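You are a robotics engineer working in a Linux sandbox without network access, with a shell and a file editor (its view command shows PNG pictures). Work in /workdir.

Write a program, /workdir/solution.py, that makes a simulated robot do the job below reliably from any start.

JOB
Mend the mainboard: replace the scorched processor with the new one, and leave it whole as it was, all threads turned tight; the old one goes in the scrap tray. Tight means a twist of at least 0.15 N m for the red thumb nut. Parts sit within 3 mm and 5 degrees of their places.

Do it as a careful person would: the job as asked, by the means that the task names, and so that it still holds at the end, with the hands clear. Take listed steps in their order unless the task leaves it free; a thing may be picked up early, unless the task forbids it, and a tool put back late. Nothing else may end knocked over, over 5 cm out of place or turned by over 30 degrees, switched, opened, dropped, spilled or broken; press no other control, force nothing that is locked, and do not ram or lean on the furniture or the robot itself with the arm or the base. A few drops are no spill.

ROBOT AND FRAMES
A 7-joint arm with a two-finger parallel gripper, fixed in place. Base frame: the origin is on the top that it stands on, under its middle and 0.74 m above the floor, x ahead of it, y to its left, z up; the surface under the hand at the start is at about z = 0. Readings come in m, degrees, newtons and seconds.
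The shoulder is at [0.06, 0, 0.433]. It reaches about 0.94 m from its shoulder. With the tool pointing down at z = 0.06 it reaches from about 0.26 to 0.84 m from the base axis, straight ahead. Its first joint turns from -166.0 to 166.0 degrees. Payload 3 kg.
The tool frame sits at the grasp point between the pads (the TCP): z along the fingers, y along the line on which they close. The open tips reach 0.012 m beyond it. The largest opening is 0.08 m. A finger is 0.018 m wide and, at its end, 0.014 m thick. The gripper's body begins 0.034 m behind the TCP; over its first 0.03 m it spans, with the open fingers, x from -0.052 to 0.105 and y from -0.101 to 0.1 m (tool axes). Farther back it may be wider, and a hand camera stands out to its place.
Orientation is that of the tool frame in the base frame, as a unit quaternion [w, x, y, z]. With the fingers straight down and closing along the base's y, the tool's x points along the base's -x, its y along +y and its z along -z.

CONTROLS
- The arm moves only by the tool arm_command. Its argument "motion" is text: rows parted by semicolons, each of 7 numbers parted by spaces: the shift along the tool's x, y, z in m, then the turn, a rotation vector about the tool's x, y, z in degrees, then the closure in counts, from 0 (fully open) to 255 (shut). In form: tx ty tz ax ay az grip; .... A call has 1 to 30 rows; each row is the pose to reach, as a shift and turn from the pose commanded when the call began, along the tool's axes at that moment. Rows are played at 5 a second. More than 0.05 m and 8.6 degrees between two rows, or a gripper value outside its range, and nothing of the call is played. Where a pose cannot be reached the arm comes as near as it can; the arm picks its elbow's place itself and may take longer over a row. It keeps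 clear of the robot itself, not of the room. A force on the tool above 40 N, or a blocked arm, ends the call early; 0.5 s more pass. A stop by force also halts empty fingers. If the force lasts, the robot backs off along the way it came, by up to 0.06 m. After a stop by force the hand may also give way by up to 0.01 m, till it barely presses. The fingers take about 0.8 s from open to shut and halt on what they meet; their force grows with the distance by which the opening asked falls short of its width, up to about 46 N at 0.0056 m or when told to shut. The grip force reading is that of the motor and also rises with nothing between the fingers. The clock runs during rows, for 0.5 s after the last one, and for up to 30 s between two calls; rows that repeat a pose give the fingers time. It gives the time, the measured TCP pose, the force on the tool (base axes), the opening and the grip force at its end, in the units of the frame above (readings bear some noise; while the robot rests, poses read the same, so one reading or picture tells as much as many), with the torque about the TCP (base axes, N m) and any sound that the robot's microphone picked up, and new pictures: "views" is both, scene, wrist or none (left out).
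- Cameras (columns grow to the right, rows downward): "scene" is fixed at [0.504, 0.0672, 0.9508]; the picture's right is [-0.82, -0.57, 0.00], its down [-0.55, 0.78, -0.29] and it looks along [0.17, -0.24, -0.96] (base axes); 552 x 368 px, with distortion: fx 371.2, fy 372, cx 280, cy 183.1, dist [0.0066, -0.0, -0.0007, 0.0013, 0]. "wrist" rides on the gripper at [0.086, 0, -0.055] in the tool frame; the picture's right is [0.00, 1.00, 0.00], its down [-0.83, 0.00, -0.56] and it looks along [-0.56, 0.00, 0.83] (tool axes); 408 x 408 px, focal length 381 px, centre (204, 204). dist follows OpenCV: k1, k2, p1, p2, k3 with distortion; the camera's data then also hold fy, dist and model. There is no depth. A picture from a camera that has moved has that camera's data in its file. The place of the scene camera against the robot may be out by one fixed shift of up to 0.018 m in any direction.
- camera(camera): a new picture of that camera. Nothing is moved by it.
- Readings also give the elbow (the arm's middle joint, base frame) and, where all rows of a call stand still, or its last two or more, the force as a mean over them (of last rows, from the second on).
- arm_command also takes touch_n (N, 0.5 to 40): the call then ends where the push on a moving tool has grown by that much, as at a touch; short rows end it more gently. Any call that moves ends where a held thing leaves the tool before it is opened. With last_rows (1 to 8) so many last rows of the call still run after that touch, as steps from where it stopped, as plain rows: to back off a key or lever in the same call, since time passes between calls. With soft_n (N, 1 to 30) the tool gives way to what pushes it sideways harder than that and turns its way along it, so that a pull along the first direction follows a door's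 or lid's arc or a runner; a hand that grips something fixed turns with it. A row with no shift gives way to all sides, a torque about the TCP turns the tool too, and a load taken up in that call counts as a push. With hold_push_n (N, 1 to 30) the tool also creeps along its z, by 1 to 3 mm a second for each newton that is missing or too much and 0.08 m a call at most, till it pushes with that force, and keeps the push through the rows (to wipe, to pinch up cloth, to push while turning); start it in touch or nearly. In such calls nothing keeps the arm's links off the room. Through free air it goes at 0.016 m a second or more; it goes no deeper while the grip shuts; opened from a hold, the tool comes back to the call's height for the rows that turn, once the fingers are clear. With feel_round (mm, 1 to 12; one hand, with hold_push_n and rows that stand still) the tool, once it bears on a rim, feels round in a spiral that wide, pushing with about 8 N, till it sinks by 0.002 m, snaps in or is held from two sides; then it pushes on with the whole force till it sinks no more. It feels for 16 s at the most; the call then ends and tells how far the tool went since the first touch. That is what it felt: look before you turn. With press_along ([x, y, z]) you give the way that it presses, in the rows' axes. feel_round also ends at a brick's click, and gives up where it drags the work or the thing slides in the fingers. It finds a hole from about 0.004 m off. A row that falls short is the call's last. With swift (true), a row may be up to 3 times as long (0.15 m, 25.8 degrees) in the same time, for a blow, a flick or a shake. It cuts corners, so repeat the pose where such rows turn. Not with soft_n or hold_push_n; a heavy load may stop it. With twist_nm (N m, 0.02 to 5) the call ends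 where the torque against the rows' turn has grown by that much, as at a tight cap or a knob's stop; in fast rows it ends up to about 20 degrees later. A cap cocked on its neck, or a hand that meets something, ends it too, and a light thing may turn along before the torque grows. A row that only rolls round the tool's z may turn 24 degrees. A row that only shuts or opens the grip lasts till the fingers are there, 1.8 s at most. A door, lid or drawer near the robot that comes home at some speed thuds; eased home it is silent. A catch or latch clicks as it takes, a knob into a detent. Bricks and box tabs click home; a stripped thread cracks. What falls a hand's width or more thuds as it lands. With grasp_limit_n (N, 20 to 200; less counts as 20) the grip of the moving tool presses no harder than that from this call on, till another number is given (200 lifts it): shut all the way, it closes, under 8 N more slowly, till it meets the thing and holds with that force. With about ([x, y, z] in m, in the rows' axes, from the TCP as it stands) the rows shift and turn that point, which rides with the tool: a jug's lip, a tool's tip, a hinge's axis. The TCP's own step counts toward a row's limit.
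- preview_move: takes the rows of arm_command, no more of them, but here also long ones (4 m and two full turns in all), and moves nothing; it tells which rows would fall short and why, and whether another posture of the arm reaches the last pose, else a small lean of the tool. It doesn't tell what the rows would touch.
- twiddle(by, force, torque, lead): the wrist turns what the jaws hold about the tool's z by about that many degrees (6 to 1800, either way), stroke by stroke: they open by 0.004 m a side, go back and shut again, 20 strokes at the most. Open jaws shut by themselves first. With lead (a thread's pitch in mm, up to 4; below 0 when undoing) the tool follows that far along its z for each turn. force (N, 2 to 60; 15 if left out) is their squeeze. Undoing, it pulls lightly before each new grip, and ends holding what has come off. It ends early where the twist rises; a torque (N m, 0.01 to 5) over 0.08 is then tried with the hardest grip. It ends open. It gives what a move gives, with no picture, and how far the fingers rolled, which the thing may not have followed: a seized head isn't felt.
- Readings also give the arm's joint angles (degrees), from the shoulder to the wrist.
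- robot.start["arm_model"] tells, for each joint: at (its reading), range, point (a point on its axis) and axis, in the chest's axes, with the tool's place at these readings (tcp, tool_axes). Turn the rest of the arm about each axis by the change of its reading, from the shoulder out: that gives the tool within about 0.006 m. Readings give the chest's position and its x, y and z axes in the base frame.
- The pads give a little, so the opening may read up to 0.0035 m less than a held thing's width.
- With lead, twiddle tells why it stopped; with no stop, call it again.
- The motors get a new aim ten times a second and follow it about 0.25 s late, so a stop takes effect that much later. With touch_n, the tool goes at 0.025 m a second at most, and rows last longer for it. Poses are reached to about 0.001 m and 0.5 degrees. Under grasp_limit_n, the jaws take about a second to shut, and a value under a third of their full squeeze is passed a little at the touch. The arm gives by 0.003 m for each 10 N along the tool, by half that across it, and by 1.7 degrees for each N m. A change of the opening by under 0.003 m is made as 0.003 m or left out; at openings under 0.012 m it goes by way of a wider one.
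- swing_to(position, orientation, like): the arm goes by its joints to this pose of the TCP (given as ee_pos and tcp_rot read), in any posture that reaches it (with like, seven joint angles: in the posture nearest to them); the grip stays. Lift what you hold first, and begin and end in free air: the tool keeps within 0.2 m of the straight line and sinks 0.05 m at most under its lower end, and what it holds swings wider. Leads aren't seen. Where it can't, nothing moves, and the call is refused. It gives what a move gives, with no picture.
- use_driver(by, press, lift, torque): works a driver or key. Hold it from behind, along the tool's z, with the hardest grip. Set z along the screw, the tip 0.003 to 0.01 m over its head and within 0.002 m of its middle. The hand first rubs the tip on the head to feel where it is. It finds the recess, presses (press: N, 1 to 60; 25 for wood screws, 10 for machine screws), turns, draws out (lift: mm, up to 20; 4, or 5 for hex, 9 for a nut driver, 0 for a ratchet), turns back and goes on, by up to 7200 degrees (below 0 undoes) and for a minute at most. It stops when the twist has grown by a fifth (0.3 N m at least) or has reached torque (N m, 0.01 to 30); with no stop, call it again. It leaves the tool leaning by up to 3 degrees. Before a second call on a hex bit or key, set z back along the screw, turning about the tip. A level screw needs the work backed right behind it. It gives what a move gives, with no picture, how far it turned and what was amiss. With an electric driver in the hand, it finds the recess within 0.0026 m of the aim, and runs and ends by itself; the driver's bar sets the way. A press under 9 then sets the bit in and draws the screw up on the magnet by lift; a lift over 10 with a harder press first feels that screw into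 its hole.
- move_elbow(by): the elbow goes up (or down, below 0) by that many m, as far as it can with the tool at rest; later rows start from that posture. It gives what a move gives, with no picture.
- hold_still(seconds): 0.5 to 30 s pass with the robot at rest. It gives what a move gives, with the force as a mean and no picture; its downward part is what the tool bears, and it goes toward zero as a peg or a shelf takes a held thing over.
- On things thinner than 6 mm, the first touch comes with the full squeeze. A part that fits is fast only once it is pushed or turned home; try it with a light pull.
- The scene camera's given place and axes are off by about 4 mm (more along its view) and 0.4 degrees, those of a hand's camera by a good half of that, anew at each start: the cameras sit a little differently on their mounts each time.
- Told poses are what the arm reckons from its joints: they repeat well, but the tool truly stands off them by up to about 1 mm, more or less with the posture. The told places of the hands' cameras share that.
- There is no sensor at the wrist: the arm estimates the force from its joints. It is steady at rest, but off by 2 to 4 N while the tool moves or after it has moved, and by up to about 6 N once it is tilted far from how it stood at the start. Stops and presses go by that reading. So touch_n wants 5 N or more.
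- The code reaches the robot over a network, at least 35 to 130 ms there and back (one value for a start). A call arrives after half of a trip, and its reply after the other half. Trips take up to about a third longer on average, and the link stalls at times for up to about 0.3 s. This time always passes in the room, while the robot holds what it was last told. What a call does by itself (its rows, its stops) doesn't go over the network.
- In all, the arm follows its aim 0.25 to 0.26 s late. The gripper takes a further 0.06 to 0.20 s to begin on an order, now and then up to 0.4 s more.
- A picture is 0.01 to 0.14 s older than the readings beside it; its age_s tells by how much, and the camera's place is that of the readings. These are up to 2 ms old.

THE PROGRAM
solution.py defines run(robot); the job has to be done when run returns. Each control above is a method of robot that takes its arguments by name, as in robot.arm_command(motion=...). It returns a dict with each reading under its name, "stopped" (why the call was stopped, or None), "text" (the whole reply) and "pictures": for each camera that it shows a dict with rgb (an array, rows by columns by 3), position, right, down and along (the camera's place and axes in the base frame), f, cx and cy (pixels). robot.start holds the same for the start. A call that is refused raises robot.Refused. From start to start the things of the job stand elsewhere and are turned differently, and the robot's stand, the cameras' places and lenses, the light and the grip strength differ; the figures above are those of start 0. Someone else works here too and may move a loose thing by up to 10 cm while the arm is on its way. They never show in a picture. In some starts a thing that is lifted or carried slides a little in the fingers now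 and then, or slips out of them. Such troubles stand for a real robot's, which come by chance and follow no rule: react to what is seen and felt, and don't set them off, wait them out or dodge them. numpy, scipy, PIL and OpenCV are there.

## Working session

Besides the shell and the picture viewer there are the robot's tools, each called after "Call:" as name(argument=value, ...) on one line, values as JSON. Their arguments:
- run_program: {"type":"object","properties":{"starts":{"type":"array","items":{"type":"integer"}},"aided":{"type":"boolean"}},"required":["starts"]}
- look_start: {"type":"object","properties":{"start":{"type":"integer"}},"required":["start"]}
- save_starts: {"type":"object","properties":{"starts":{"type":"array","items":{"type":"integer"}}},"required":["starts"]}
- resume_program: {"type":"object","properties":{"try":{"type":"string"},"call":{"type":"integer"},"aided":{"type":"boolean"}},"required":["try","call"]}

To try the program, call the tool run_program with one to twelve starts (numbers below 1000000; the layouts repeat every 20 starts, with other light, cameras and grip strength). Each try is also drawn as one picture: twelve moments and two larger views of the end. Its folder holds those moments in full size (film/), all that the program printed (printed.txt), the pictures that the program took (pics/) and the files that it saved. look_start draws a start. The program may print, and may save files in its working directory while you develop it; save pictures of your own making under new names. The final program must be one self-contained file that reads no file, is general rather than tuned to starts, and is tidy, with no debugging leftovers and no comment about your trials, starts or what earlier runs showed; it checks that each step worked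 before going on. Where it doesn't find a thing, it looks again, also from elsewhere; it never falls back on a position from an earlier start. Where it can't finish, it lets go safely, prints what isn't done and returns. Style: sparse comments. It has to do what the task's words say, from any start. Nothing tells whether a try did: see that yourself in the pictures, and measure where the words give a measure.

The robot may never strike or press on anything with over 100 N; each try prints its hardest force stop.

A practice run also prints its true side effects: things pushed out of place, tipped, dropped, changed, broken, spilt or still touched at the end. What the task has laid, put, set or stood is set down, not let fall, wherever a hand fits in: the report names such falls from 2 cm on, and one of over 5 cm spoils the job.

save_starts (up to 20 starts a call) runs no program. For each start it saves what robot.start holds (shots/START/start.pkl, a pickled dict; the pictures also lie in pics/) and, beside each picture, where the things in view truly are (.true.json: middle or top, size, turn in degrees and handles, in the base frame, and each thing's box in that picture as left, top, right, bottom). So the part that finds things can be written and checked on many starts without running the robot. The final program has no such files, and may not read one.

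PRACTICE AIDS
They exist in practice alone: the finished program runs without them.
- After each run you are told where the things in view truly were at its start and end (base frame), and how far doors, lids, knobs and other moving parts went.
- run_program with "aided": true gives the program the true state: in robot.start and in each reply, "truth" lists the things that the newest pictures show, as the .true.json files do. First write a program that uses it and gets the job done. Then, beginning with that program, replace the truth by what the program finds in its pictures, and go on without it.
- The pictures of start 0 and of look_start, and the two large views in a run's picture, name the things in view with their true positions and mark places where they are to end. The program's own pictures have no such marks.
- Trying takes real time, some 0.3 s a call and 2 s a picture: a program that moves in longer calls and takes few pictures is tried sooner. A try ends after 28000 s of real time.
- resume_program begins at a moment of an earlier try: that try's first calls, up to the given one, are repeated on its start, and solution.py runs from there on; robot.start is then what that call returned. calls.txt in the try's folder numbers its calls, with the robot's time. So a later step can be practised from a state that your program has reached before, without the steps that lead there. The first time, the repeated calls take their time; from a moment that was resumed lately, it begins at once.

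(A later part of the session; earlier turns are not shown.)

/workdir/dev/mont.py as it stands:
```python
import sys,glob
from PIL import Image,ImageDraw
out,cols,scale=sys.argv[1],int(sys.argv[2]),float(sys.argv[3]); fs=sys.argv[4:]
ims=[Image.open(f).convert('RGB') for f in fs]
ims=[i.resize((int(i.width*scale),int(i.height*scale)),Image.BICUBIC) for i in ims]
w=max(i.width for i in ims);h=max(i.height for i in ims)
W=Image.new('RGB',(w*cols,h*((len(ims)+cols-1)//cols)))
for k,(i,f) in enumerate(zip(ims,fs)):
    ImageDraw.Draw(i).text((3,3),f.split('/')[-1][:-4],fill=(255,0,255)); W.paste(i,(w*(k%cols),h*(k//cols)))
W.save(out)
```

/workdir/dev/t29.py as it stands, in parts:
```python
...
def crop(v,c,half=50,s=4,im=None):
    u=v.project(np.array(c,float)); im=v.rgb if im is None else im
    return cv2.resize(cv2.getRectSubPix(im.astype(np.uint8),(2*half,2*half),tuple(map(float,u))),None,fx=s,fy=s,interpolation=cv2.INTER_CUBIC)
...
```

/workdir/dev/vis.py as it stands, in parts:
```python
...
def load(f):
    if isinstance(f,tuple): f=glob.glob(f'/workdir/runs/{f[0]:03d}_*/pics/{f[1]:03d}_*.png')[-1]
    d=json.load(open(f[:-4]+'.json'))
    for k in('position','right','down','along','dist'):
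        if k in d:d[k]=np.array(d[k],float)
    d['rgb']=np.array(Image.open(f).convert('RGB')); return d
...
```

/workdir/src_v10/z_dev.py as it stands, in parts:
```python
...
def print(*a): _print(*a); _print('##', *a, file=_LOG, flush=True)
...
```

```bash
cd /workdir && sed -n 1180,1612p solution.py
```

```text
            for turn, pitch, slide in product(range(0, 360, 90), range(-15, 46, 15), range(-16, 17, 4)):
                tool = flat((0, 0, hold.height), turn) @ hand((slide, 0, 0), 0, pitch)
                yield Way(tool, hold, 40 + abs(slide) + 0.3 * abs(pitch))


def likeness(tool, other):
    """1 for the same grip, falling to 0 as place, closing line and slant differ."""
    closing, slant = np.linalg.norm(np.cross(tool.R.T[1:], other.R.T[1:]), axis=1)
    return np.exp(-(np.linalg.norm(tool.p - other.p) / 12) ** 2 - (closing / 0.5) ** 2 - (slant / 0.8) ** 2)


class Job(Bench):
    def __init__(self, arm):
        super().__init__(arm)
        self.spots, self.tight_heights, self.to_turn, self.blamed_grips = {}, {}, {}, {}

    def plan_parking(self, part):
        """Look for bare bench for a part, leaving room for the cooler."""
        self.ground = Ground(next(self.wide_views(self.board.pose.p)), self.board.pose)
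        if part is not self.cooler and self.cooler.mounted:
            self.choose_spot(self.cooler)
        self.spots[part] = self.choose_spot(part)

    def choose_spot(self, part, skew=0):
        studs = [self.board.pose(nut.seat.p) for nut in self.nuts if part in self.nuts and nut is not part]
        spot = self.ground.spot(part, flat(self.board.pose(part.seat.p), self.board.pose.yaw), studs, skew)
        if spot is None:
            raise Stuck(f'there is no room on the bench for the {part.name}')
        self.ground.claim(part, spot)
        return spot

    def way_to_hold(self, part, destination=None):
        """The way that leaves room for the hand, and for the wrist both here and at the destination."""
        def cost(way):
            tool = part.pose @ way.tool
            points = tool(underside(way.hold.opening))
            crowding = sum(max(0, (skyline(obstacles, points, margin) - points[:, 2]).max()) for margin in (1, 4))
            strain = max(abs(wrist_turn(at.p, (at @ way.tool).yaw)) for at in (part.pose, destination or part.pose))
            stretch = apart(tool(WRIST), 0)
            distrust = sum(blame * likeness(tool, failed) for failed, blame in self.blamed_grips.items())
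            return (5 * (max(strain, WRIST_PLAY) + max(stretch, FARTHEST) + round(crowding)) + way.drawback
                    + self.ground.danger(points) + distrust)

        obstacles = self.obstacles(part)
        return min(ways_to_hold(part), key=cost)

    def close_on(self, part, tool, hold):
        """Bring the open fingers down round a part."""
        self.arm.jaws(hold.opening)
        above = tool @ Pose((0, 0, -50))
        if abs(wrap(above.yaw - self.arm.yaw)) > 5 or apart(above.p, self.arm.aim.p) > 4:
            self.travel(above)
        else:
            self.arm.go(above, 10)
        touch = self.arm.feel(tool)
        if touch is not None and touch > hold.slack:
            self.arm.go(above, 10)
            raise Mishap(f'the hand met something beside the {part.name}')
        if touch is not None:
            self.arm.rise(0.4)

    def take(self, part, hold):
        self.arm.grasp(hold.squeeze)
        if not hold.widths[0] < self.arm.width < hold.widths[1]:
            self.arm.jaws(hold.opening)
            raise Mishap(f'the fingers did not get the {part.name}')
        self.load, self.grip = part, self.arm.pose.inv() @ part.pose
        self.grip.p[1] -= self.grip((0, 0, hold.height))[1]
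        was_mounted, part.mounted, start = part.mounted, False, self.arm.aim
        if self.arm.rise(15, 2.5, touch_n=12):
            self.arm.go(start, 2.5, touch_n=12)
            self.release()
            part.mounted = was_mounted
            raise Mishap(f'the {part.name} does not come free')

    def pick(self, part, destination=None):
        """A grip that fails is shunned next time, though a level part that slips gets a second try."""
        def tool():
            return self.way_to_hold(part, destination).tool

        self.arm.jaws(part.hold.opening)
        if part.mounted:
            self.seated(part, self.over_board((part.seat @ tool()).raised(55)))
        if not part.mounted:
            self.locate(part, lambda pose: (pose @ tool()).yaw)
        if part is self.new and part.pose.tilt > 90:
            raise Stuck(f'the {part.name} lies face down')
        way = self.way_to_hold(part, destination)
        grip = part.pose @ way.tool
        self.blamed_grips[grip], part.astray = 150, not part.mounted
        self.close_on(part, grip, way.hold)
        if part.pose.tilt < 5:
            self.blamed_grips[grip] = 25
        self.take(part, way.hold)
        self.blamed_grips.clear()
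        part.astray = False

    def get_hold_of(self, part, destination=None):
        """Have a part in the fingers, and a nut upright there."""
        for _ in range(4):
            if self.load is not part:
                self.park()
                self.pick(part, destination)
            if not fallen(part, hand((0, 0, 0)) @ self.grip):
                return
            self.stand_up(part)
        raise Stuck(f'the {part.name} could not be stood up')

    def crosswise(self, turn):
        """The hand's turn against the board: this one, or the opposite where the wrist needs it."""
        return handy_yaw(self.board.pose.p, self.board.pose.yaw + turn) - self.board.pose.yaw

    def stand_up(self, nut):
        """Stand a fallen nut on the cooler, where the hand has room to lean."""
        self.seated(self.cooler, self.over_board(hand((0, 0, 110), self.crosswise(90))))
        top, yaw = self.cooler.pose(COOLER.middle), self.board.pose.yaw + self.crosswise(90)
        middle = np.mean(PITCH_RANGE)
        pitch = middle + wrap(np.degrees(np.arctan2(self.grip.R[0, 2], -self.grip.R[2, 2])) - middle)
        if self.arm.width > ENDWISE_HOLD.widths[0] - 3:
            yaw, nut.lost = self.board.pose.yaw + self.crosswise(0), True
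        elif not PITCH_RANGE[0] < pitch < PITCH_RANGE[1]:
            self.take_anew(nut, flat(top, yaw), pitch)
        self.set_down(self.resting(top, yaw))
        self.release()

    def take_anew(self, nut, top, pitch):
        """Lay a nut along the fins and swing the fingers round its head; at that pitch it would stand."""
        lean, regrip = (-NUT_LEAN, PITCH_RANGE[0]) if pitch > 0 else (NUT_LEAN, PITCH_RANGE[1])
        lying = top.raised(9.1) @ Pose(R=rot('y', lean)) @ self.upright((0, 0, -14), 0)
        rim = flat(lying((0, 0, NUT.top)), top.yaw).at_height(top.p[2])
        shortfall = np.clip(pitch + lean, *PITCH_RANGE) - (pitch + lean)
        self.set_down(rim @ Pose(R=rot('y', shortfall)) @ rim.inv() @ lying)
        self.release(opening=26, lift=0)
        nut.pose, head = lying, lying(NUT_HEAD) + (0, 0, 2.5)
        swing = straight(Pose(head, self.arm.aim.R), hand(head, top.yaw, regrip), 10)
        self.arm.follow([pose @ Pose((0, 0, -4)) for pose in swing], touch_n=10)
        self.take(nut, NUT_HOLD)

    def upright(self, point, yaw):
        """The load's pose when it stands at that point with the hand at that yaw."""
        return flat(point, yaw - self.grip.inv().yaw)

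    def resting(self, point, yaw):
        """Upright if the hand can lean so far; else the load rests there the way it is held."""
        held = hand((0, 0, 0), yaw) @ self.grip
        if held.tilt < PITCH_RANGE[1] + 6:
            return self.upright(point, yaw)
        hull = held(self.load.model.hull)
        return held.shifted(point - np.r_[hull.mean(0)[:2], hull[:, 2].min()])

    def set_down(self, place):
        """Lower the load till it is felt to rest on a surface."""
        self.travel((place @ self.grip.inv()).raised(max(43 - place.p[2], 25)))
        self.watch_load(self.arm.view())
        tool = place @ self.grip.inv()
        hover = tool.at_height(self.arm.aim.p[2])
        self.arm.go(hover)
        touch = self.arm.feel(tool, beyond=8)
        if touch is None or touch > 10:
            self.arm.go(hover)
            raise Mishap(f'the {self.load.name} found no footing where it was to be set down')
        self.load.pose = Pose(self.pose_of(self.load).p, place.R).at_height(place.p[2])

    def release(self, opening=None, lift=35):
        part, self.load = self.load, None
        self.arm.jaws(opening or max(part.hold.opening, self.arm.width + 8))
        if lift:
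            self.arm.rise(lift, 10)

    def park(self):
        part = self.load
        if not part:
            return
        if apart(self.ground.centre, self.board.pose.p) > 15:
            self.plan_parking(part)
        skew = 90 * round(self.skew() / 90)
        if skew or part not in self.spots:
            self.spots[part] = self.choose_spot(part, skew)
        try:
            self.set_down(self.resting(self.spots[part].p, self.spots[part].yaw + skew))
        except Mishap:
            if self.arm.held_width:
                self.ground.give_up(part)
                del self.spots[part]
            raise
        self.release()

    def skew(self):
        """By how much the hand is turned from a grip with which the load can go on the board."""
        board = self.board.pose
        skews = [wrap(self.grip.inv().yaw - turn) for turn in self.load.hold.turns
                 if abs(wrist_turn(board.p, board.yaw + turn)) < WRIST_PLAY + 10]
        return 0 if self.load.model is NUT else min(skews, key=abs)

    def held_squarely(self):
        way = self.grip.inv()
        return way.tilt > 172 and abs(self.skew()) < 20 and apart(way.p, 0) < 3

    def insert(self, seat, entry):
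        """Lower the load into its seat on the board; it begins to enter that much higher."""
        part = self.load
        for shift in (0, 0, 0.7, -0.7, 1.4, -1.4):
            if not self.held_squarely():
                break
            self.watch_load(self.over_board((seat @ self.grip.inv()).raised(entry + 24)))
            tool = self.board.pose @ seat @ self.grip.inv()
            tool = tool.shifted(rot('z', tool.yaw) @ (shift, 0, 0))
            self.arm.go(tool.raised(entry + 10), 5)
            touch = self.arm.feel(tool, beyond=5)
            if touch is not None and touch < 2:
                part.pose, part.mounted = self.board.pose @ seat, True
                return self.release()
            self.arm.rise(12, 3)
        self.park()
        raise Mishap(f'the {part.name} needs a new grip')

    def confirm_seated(self, part):
        if not self.seated(part, self.over_board(part.seat @ hand((0, 0, 75), self.crosswise(-90)))):
            raise Mishap(f'the {part.name} does not sit right')

    def gauge(self, nut):
        """Look at a nut on its stud; tell how many degrees it is short of where it first sat."""
        self.arm.jaws(NUT_HOLD.opening)
        view = self.over_board(hand(nut.seat.raised(90).p, bearing(nut.pose.p) + 30 - self.board.pose.yaw))
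        match = best(track([view], NUT, self.board.pose @ nut.seat.raised(up), (0.1, 0.1, 3, 0, 0, 0),
                           self.boxes(nut), 6) for up in (0, 3, 6))
        if match.score < LIKELY:
            nut.mounted, nut.lost = False, True
            raise Mishap(f'the {nut.name} is not on its stud')
        height = match.pose.p[2] - self.board.pose.p[2]
        nut.pose = self.board.pose @ nut.seat.at_height(height)
        return 360 * (height - self.tight_heights.setdefault(nut, height)) / LEAD

    def engage(self, nut, shift=(0, 0, 0)):
        """Bring the open fingers round the head of a nut that has just been gauged."""
        tool = hand(nut.pose.raised(32.5).p + shift, bearing(nut.pose.p) + 30)
        self.close_on(nut, tool.at_height(max(tool.p[2], self.board.pose.p[2] + 68.3)), NUT_HOLD)

    def remove_nut(self, nut):
        if nut not in self.spots:
            self.plan_parking(nut)
        for tries in range(8):
            if not nut.mounted:
                break
            stubborn = self.gauge(nut) < 360 and tries > 0
            self.engage(nut)
            hang = self.arm.pose.p[2] - nut.pose.p[2]
            self.arm.twiddle(-1800, LEAD, 60 if stubborn else 25)
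            if self.arm.closure == 255 and self.arm.pose.p[2] - hang > NUT_PERCH:
                nut.pose = flat(self.arm.pose.raised(-hang).p, self.arm.yaw)
                self.take(nut, NUT_HOLD)
        else:
            raise Stuck(f'the {nut.name} does not come off')
        self.get_hold_of(nut)
        self.park()

    def remove_cooler(self):
        if self.cooler.mounted:
            self.plan_parking(self.cooler)
        self.get_hold_of(self.cooler)
        self.park()

    def over_tray(self, pose):
        return handy_yaw(pose.p, wrap(pose.yaw + 90, 180))

    def in_tray(self):
        self.locate(self.tray, self.over_tray)
        if self.old.mounted or self.load is self.old:
            return False
        self.locate(self.old, lambda pose: self.over_tray(self.tray.pose))
        hull = (self.tray.pose.inv() @ self.old.pose)(CHIP.hull)
        return (np.abs(hull[:, :2]) < (44, 36.5)).all() and hull[:, 2].min() < TRAY_FLOOR + 4

    def scrap_old(self):
        for _ in range(3):
            if self.in_tray():
                return
            self.get_hold_of(self.old)
            self.locate(self.tray, self.over_tray)
            floor = self.tray.pose.raised(TRAY_FLOOR)
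            self.set_down(self.resting(floor.p, self.over_tray(floor)))
            self.release()
        raise Mishap('the scorched processor does not lie in the tray')

    def fit(self, part, entry):
        if not part.mounted:
            self.get_hold_of(part, self.board.pose)
            self.insert(part.seat, entry)
        self.confirm_seated(part)

    def fit_nut(self, nut):
        if not nut.mounted:
            self.get_hold_of(nut)
            if not self.cooler.mounted:
                self.fit(self.cooler, 12)
                self.get_hold_of(nut)
            turn = bearing(self.board.pose.p) + 30 - self.board.pose.yaw
            self.to_turn[nut] = WHOLE_THREAD
            self.insert(self.upright(nut.seat.at_height(NUT_PERCH).p, turn), 5)
        self.run_down(nut)

    def run_down(self, nut):
        """Turn a nut till it is snug, so that tightening the other one cannot cock the cooler.

        The count of turns is finer than the picture, which overrules it only when they disagree.
        Each grip drags the board a little, so it is aimed toward where the board belongs.
        """
        for tries in range(8):
            miscount = self.gauge(nut) - self.to_turn[nut]
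            self.to_turn[nut] += miscount if abs(miscount) > 170 else 0.15 * miscount
            angle = self.to_turn[nut] - SNUG
            if abs(angle) < 25:
                return
            if tries == 2 and angle > WHOLE_THREAD - 360:
                nut.mounted = False
                raise Mishap(f'the {nut.name} does not catch its thread')
            creep = self.board.pose(nut.seat.p) - self.home(nut.seat.p)
            self.engage(nut, (0, 0, 4) - np.clip(2 * creep, -1, 1))
            stopped, rolled = self.arm.twiddle(min(angle, 1800), LEAD, 20)
            self.to_turn[nut] -= rolled
            if stopped and abs(rolled) < 30 and angle < 360:
                return
        if self.to_turn[nut] > 360:
            raise Stuck(f'the {nut.name} does not run down its stud')

    def nip_up(self, nut):
        """Turn a nut on; tell whether the wrist felt the full twist in two strokes."""
        self.to_turn[nut] = self.gauge(nut)
        if self.to_turn[nut] > 360:
            self.run_down(nut)
            return False
        self.engage(nut)
        firm = 0
        for _ in range(6):
            firm += self.arm.wring(NUT_HOLD.opening - 7) >= TIGHT
            if firm == 2:
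                return True
        return False

    def nip_up_both(self):
        """Take the nuts in turn till each has been found tight twice."""
        found = dict.fromkeys(self.nuts, 0)
        for nut in self.nuts * 6:
            if not nut.mounted:
                self.fit_nut(nut)
            if found[nut] < 2:
                found[nut] += self.nip_up(nut)
        if min(found.values()) < 2:
            raise Stuck('the full twist was not felt at both nuts')

    def ease_off_both(self):
        """The higher nut gives way first, and takes the strain off the other."""
        for nut in sorted(self.nuts, key=self.to_turn.get, reverse=True):
            self.to_turn[nut] = self.gauge(nut)
            self.engage(nut)
            for _ in range(3):
                self.to_turn[nut] += 60 * (self.arm.wring(NUT_HOLD.opening - 7, -1) < TIGHT)
        for nut in self.nuts:
            self.run_down(nut)

    def tighten(self):
        """Nuts that end deeper than they first sat have drawn the cooler down askew, and are eased off."""
        for again in (False, True, True):
            if again:
                self.ease_off_both()
            self.nip_up_both()
            self.to_turn = {nut: self.gauge(nut) for nut in self.nuts}
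            if sum(self.to_turn.values()) > -210:
                return
        raise Stuck('the nuts are tight, but sit deeper than they did')

    def inspect(self):
        self.scrap_old()
        self.confirm_seated(self.cooler)

    def steps(self):
        first, second = self.nuts
        return [('find the mainboard', self.survey),
                ('take off the first nut', lambda: self.remove_nut(first)),
                ('take off the second nut', lambda: self.remove_nut(second)),
                ('lift off the cooler', self.remove_cooler),
                ('put the scorched processor in the scrap tray', self.scrap_old),
                ('seat the new processor', lambda: self.fit(self.new, 5.5)),
                ('put the cooler back', lambda: self.fit(self.cooler, 12)),
                ('screw on the first nut', lambda: self.fit_nut(first)),
                ('screw on the second nut', lambda: self.fit_nut(second)),
                ('tighten both nuts', self.tighten),
                ('look the work over', self.inspect)]

    def recover(self):
        """Take note of a lost load, and get the arm ready to go on."""
        if self.load and not self.arm.held_width:
            part, self.load = self.load, None
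            part.pose, part.lost = self.arm.pose @ self.grip, True
        if not self.load and self.arm.closure == 255:
            self.arm.jaws(max(self.arm.width + 8, NUT_HOLD.opening))
        self.arm.untangle()

    def attempt(self, step, tries=12):
        for _ in range(tries):
            try:
                self.recover()
                return step()
            except (Mishap, self.arm.robot.Refused) as mishap:
                print('Mishap:', mishap)
        raise Stuck('it went wrong too often')

    def let_go(self):
        """Lower whatever is still held till it rests on something, and open the fingers."""
        if self.load:
            self.arm.feel(self.arm.aim.at_height(10))
            self.release()

    def clear_hand(self):
        self.arm.rise(max(250 - self.arm.aim.p[2], 10))

    def withdraw(self):
        for action in (self.park, self.let_go, self.clear_hand):
            with suppress(Stuck):
                self.attempt(action, tries=2)


def run(robot):
    job = Job(Arm(robot))
    steps = job.steps()
    try:
        while steps:
            job.attempt(steps[0][1])
            print('Done:', steps.pop(0)[0])
    except (Stuck, ValueError, cv2.error) as reason:
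        print(f'Stopped: {reason}. Not done:', '; '.join(name for name, _ in steps))
    finally:
        job.withdraw()
```

```bash
cd /workdir && sed -n 150,200p runs/034_start329/calls.txt | cut -c1-160; cat runs/034_start329/pics/195_wrist.json | head -c 700
```

```text
150 613.7 s camera
151 616.5 s arm_command
152 617.5 s arm_command
153 618.9 s arm_command
154 624.0 s arm_command
155 625.2 s arm_command
156 628.2 s arm_command
157 628.3 s camera
158 629.3 s arm_command
159 631.9 s arm_command
160 635.1 s arm_command
161 636.3 s arm_command
162 638.3 s arm_command
163 639.8 s arm_command
164 642.6 s arm_command
165 642.7 s camera
166 644.5 s arm_command
167 648.5 s arm_command
168 650.0 s arm_command
169 651.6 s arm_command
170 653.4 s arm_command
171 653.5 s camera
172 655.2 s arm_command
173 659.2 s arm_command
174 660.6 s arm_command
175 661.6 s arm_command
176 663.0 s arm_command
177 668.2 s arm_command
178 670.0 s arm_command
179 670.1 s camera
180 671.2 s arm_command
181 676.4 s arm_command
182 677.4 s arm_command
183 677.5 s camera
184 678.4 s arm_command
185 681.0 s arm_command
186 684.4 s arm_command
187 685.8 s arm_command
188 687.8 s arm_command
189 691.1 s arm_command
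190 691.2 s camera
191 693.0 s arm_command
192 694.1 s arm_command
193 698.2 s arm_command
194 699.2 s arm_command
195 700.6 s arm_command
196 704.7 s arm_command
197 704.8 s camera
198 706.5 s arm_command
199 709.0 s arm_command
200 709.2 s camera
{"position": [0.6305, -0.3365, 0.1136], "right": [-1.0, 0.0003, -0.0017], "down": [-0.0007, 0.8238, 0.5669], "along": [0.0015, 0.5669, -0.8238], "f": 381.2, "cx": 204.0, "cy": 204.0, "age_s": 0.021}
```

View /workdir/runs/034_start329/film.png

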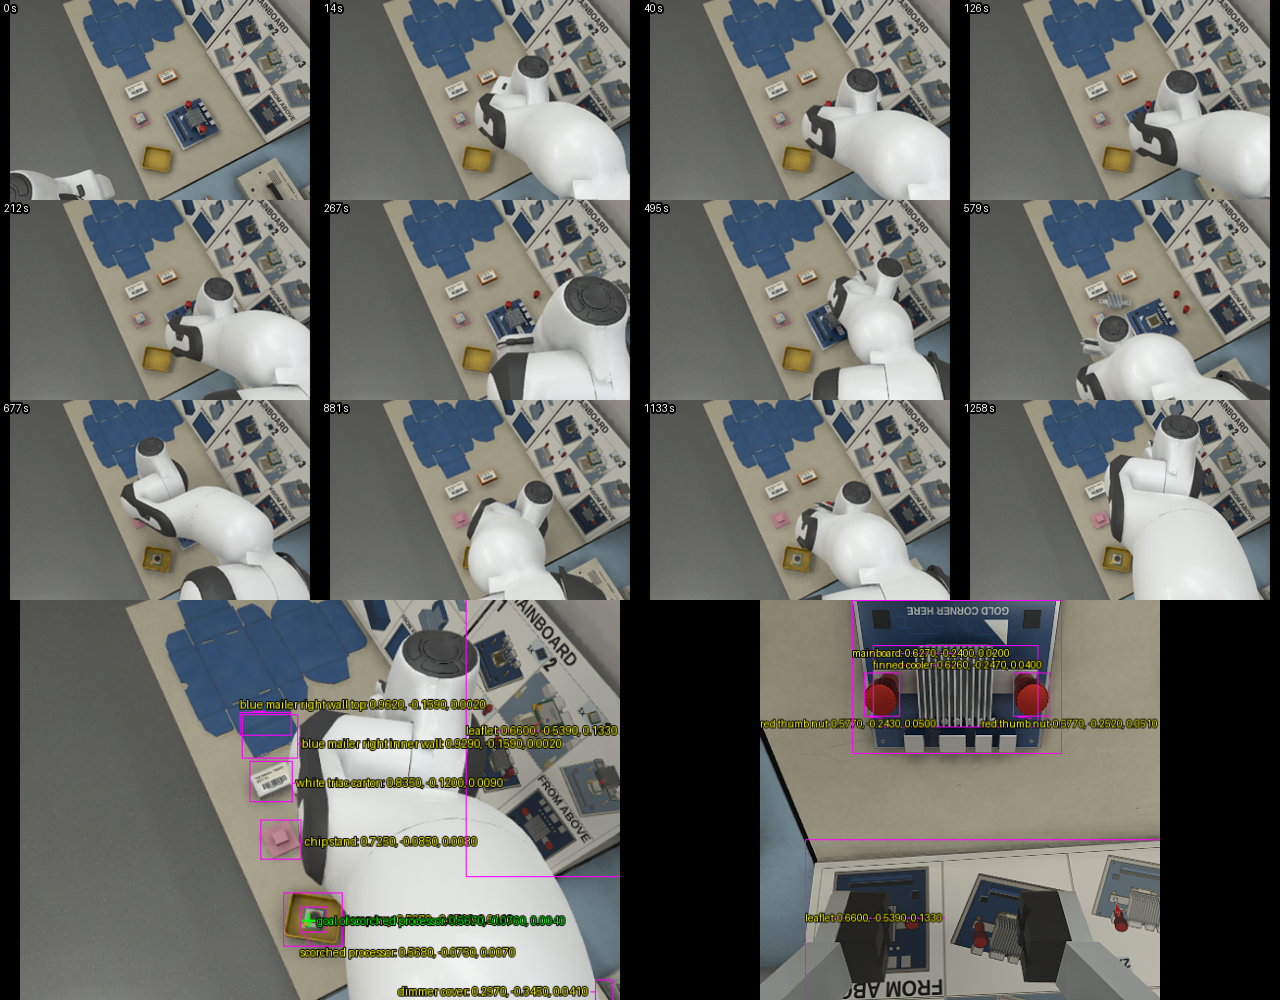

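```bash
cd /workdir && python - <<'E'
import glob,json
for d in sorted(glob.glob('runs/034_*'))[:3]:
    print(d,[(f.split('/')[-1][:3],round(json.load(open(f))['position'][2]*1000)) for f in sorted(glob.glob(d+'/pics/*_wrist.json'))][15:40])
E
```

```text
runs/034_start324 [('104', 130), ('112', 431), ('115', 155), ('122', 116), ('130', 430), ('133', 354), ('136', 164), ('141', 140), ('149', 114), ('151', 106), ('160', 164), ('162', 123), ('165', 431), ('167', 371), ('170', 134), ('179', 115), ('185', 114), ('193', 150), ('196', 129), ('198', 243), ('200', 381), ('204', 129), ('212', 117), ('219', 129), ('226', 137)]
runs/034_start325 [('085', 176), ('094', 175), ('103', 175), ('113', 130), ('120', 423), ('124', 155), ('131', 117), ('139', 426), ('144', 164), ('148', 141), ('159', 114), ('161', 107), ('169', 164), ('171', 122), ('175', 425), ('177', 370), ('180', 133), ('189', 114), ('196', 150), ('200', 129), ('208', 136), ('215', 155), ('218', 142), ('225', 152), ('232', 175)]
runs/034_start326 [('099', 130), ('107', 438), ('111', 156), ('118', 116), ('126', 438), ('128', 354), ('133', 164), ('140', 140), ('150', 113), ('152', 107), ('161', 163), ('163', 122), ('166', 438), ('168', 371), ('171', 133), ('180', 114), ('186', 119), ('193', 118), ('200', 119), ('206', 118), ('213', 119), ('220', 111), ('228', 119), ('238', 118), ('245', 150)]
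```

```bash
cd /workdir && cat > dev/seated_sheet.py <<'E'
import glob,json,sys
from PIL import Image,ImageDraw
ims=[]
for d in sorted(glob.glob(f'runs/{sys.argv[1]}_*')):
    c=[]
    for f in sorted(glob.glob(d+'/pics/*_wrist.json')):
        j=json.load(open(f)); n=int(f.split('/')[-1][:3])
        if n>150 and 0.1485<j['position'][2]<0.1513 and abs(j['along'][0])<0.15: c.append(f)
    print(d,[x[-14:-11] for x in c])
    im=Image.open(c[0][:-5]+'.png').convert('RGB').crop((84,0,324,200)).resize((480,400),Image.BICUBIC)
    ImageDraw.Draw(im).text((3,3),d[-3:],fill=(255,0,255)); ims.append(im)
W=Image.new('RGB',(480*4,400*3))
for k,i in enumerate(ims): W.paste(i,(480*(k%4),400*(k//4)))
W.save(f'dev/seated_{sys.argv[1]}.png')
E
python dev/seated_sheet.py 034
```

```text
runs/034_start324 ['193']
runs/034_start325 ['196']
runs/034_start326 ['245']
runs/034_start327 ['184']
runs/034_start328 ['178']
runs/034_start329 ['203']
runs/034_start330 ['181']
runs/034_start331 ['186']
runs/034_start332 ['200']
runs/034_start333 ['193']
runs/034_start334 []Traceback (most recent call last):
  File "/workdir/dev/seated_sheet.py", line 10, in <module>
    im=Image.open(c[0][:-5]+'.png').convert('RGB').crop((84,0,324,200)).resize((480,400),Image.BICUBIC)
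                  ~^^^
IndexError: list index out of range
```

View /workdir/dev/seated_034.png

```text
The path /workdir/dev/seated_034.png does not exist. Please provide a valid path.
```

```bash
cd /workdir && sed -i 's/0.1485<j\[.position.\]\[2\]<0.1513/0.147<j["position"][2]<0.1513/' dev/seated_sheet.py && python dev/seated_sheet.py 034
```

```text
runs/034_start324 ['193']
runs/034_start325 ['196']
runs/034_start326 ['245']
runs/034_start327 ['184']
runs/034_start328 ['178']
runs/034_start329 ['203']
runs/034_start330 ['181']
runs/034_start331 ['186']
runs/034_start332 ['200']
runs/034_start333 ['193']
runs/034_start334 ['292']
runs/034_start335 ['179']
```

View /workdir/dev/seated_034.png

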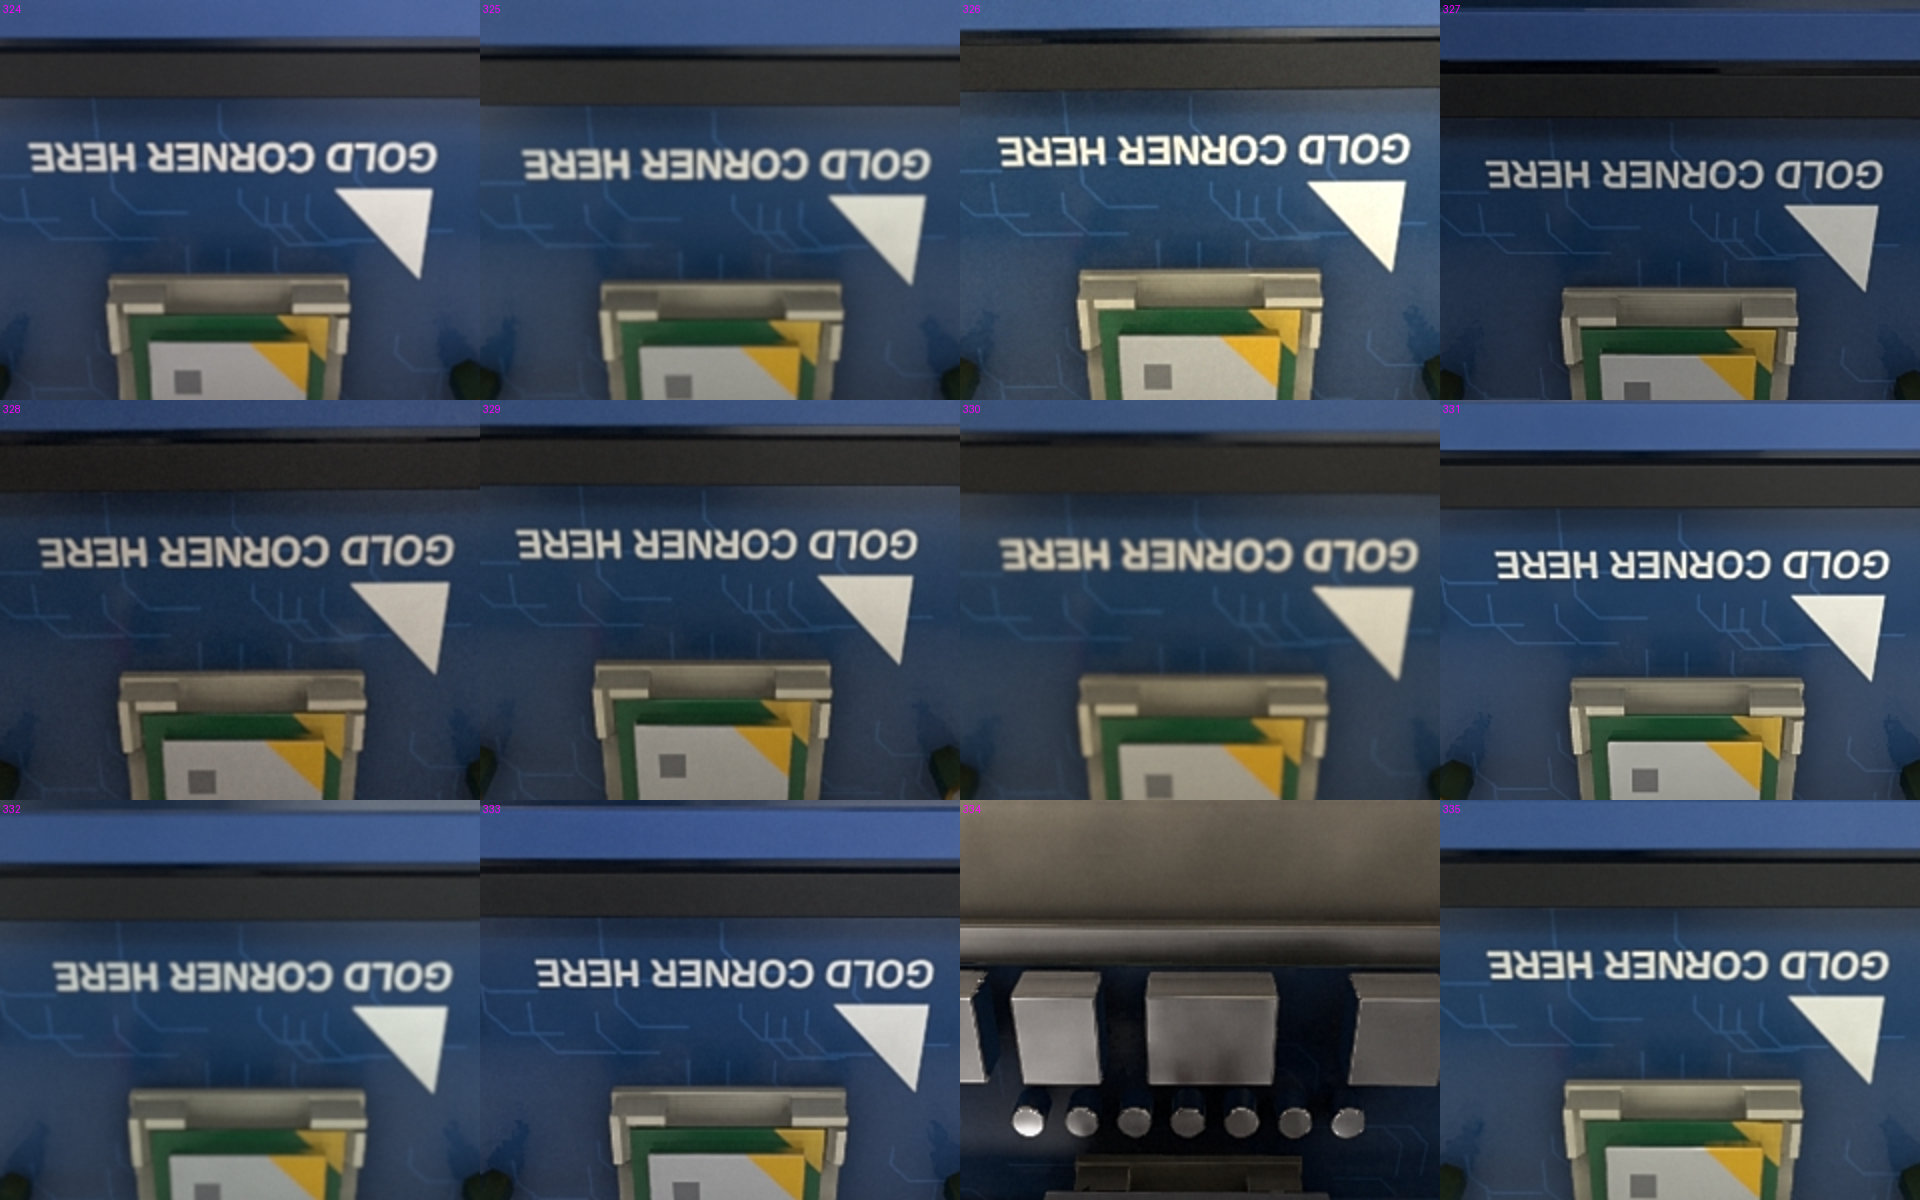

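```bash
cd /workdir && python - <<'E'
import glob,json
d='runs/034_start334'
print([(f.split('/')[-1][:3],round(json.load(open(f))['position'][2]*1000)) for f in sorted(glob.glob(d+'/pics/*_wrist.json'))])
E
fs=$(ls runs/034_start334/pics/*_wrist.png | awk -F/ '{n=substr($NF,1,3)+0; if(n>=125 && n<=350) print}'); echo $fs | wc -w; python dev/mont.py dev/m334.png 8 0.6 $fs
```

```text
[('000', 307), ('005', 439), ('009', 173), ('012', 193), ('014', 163), ('017', 193), ('021', 438), ('025', 175), ('036', 176), ('046', 175), ('057', 131), ('065', 438), ('067', 176), ('077', 176), ('086', 176), ('096', 130), ('103', 439), ('107', 156), ('114', 117), ('122', 438), ('125', 164), ('129', 141), ('138', 114), ('140', 107), ('145', 164), ('148', 375), ('152', 396), ('156', 124), ('161', 438), ('163', 371), ('166', 134), ('174', 116), ('181', 244), ('184', 221), ('186', 140), ('193', 114), ('200', 244), ('203', 222), ('205', 140), ('212', 115), ('219', 151), ('222', 130), ('229', 137), ('236', 156), ('241', 142), ('248', 142), ('251', 244), ('254', 213), ('260', 149), ('272', 375), ('274', 214), ('282', 147), ('290', 164), ('292', 148), ('301', 214), ('310', 196), ('317', 152), ('323', 176), ('332', 176), ('341', 176), ('350', 176), ('352', 142), ('359', 151), ('366', 176), ('375', 175), ('384', 176), ('391', 176), ('393', 177), ('407', 176), ('426', 175), ('448', 176), ('479', 176), ('481', 176), ('484', 164), ('486', 123), ('489', 156)]
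41
```

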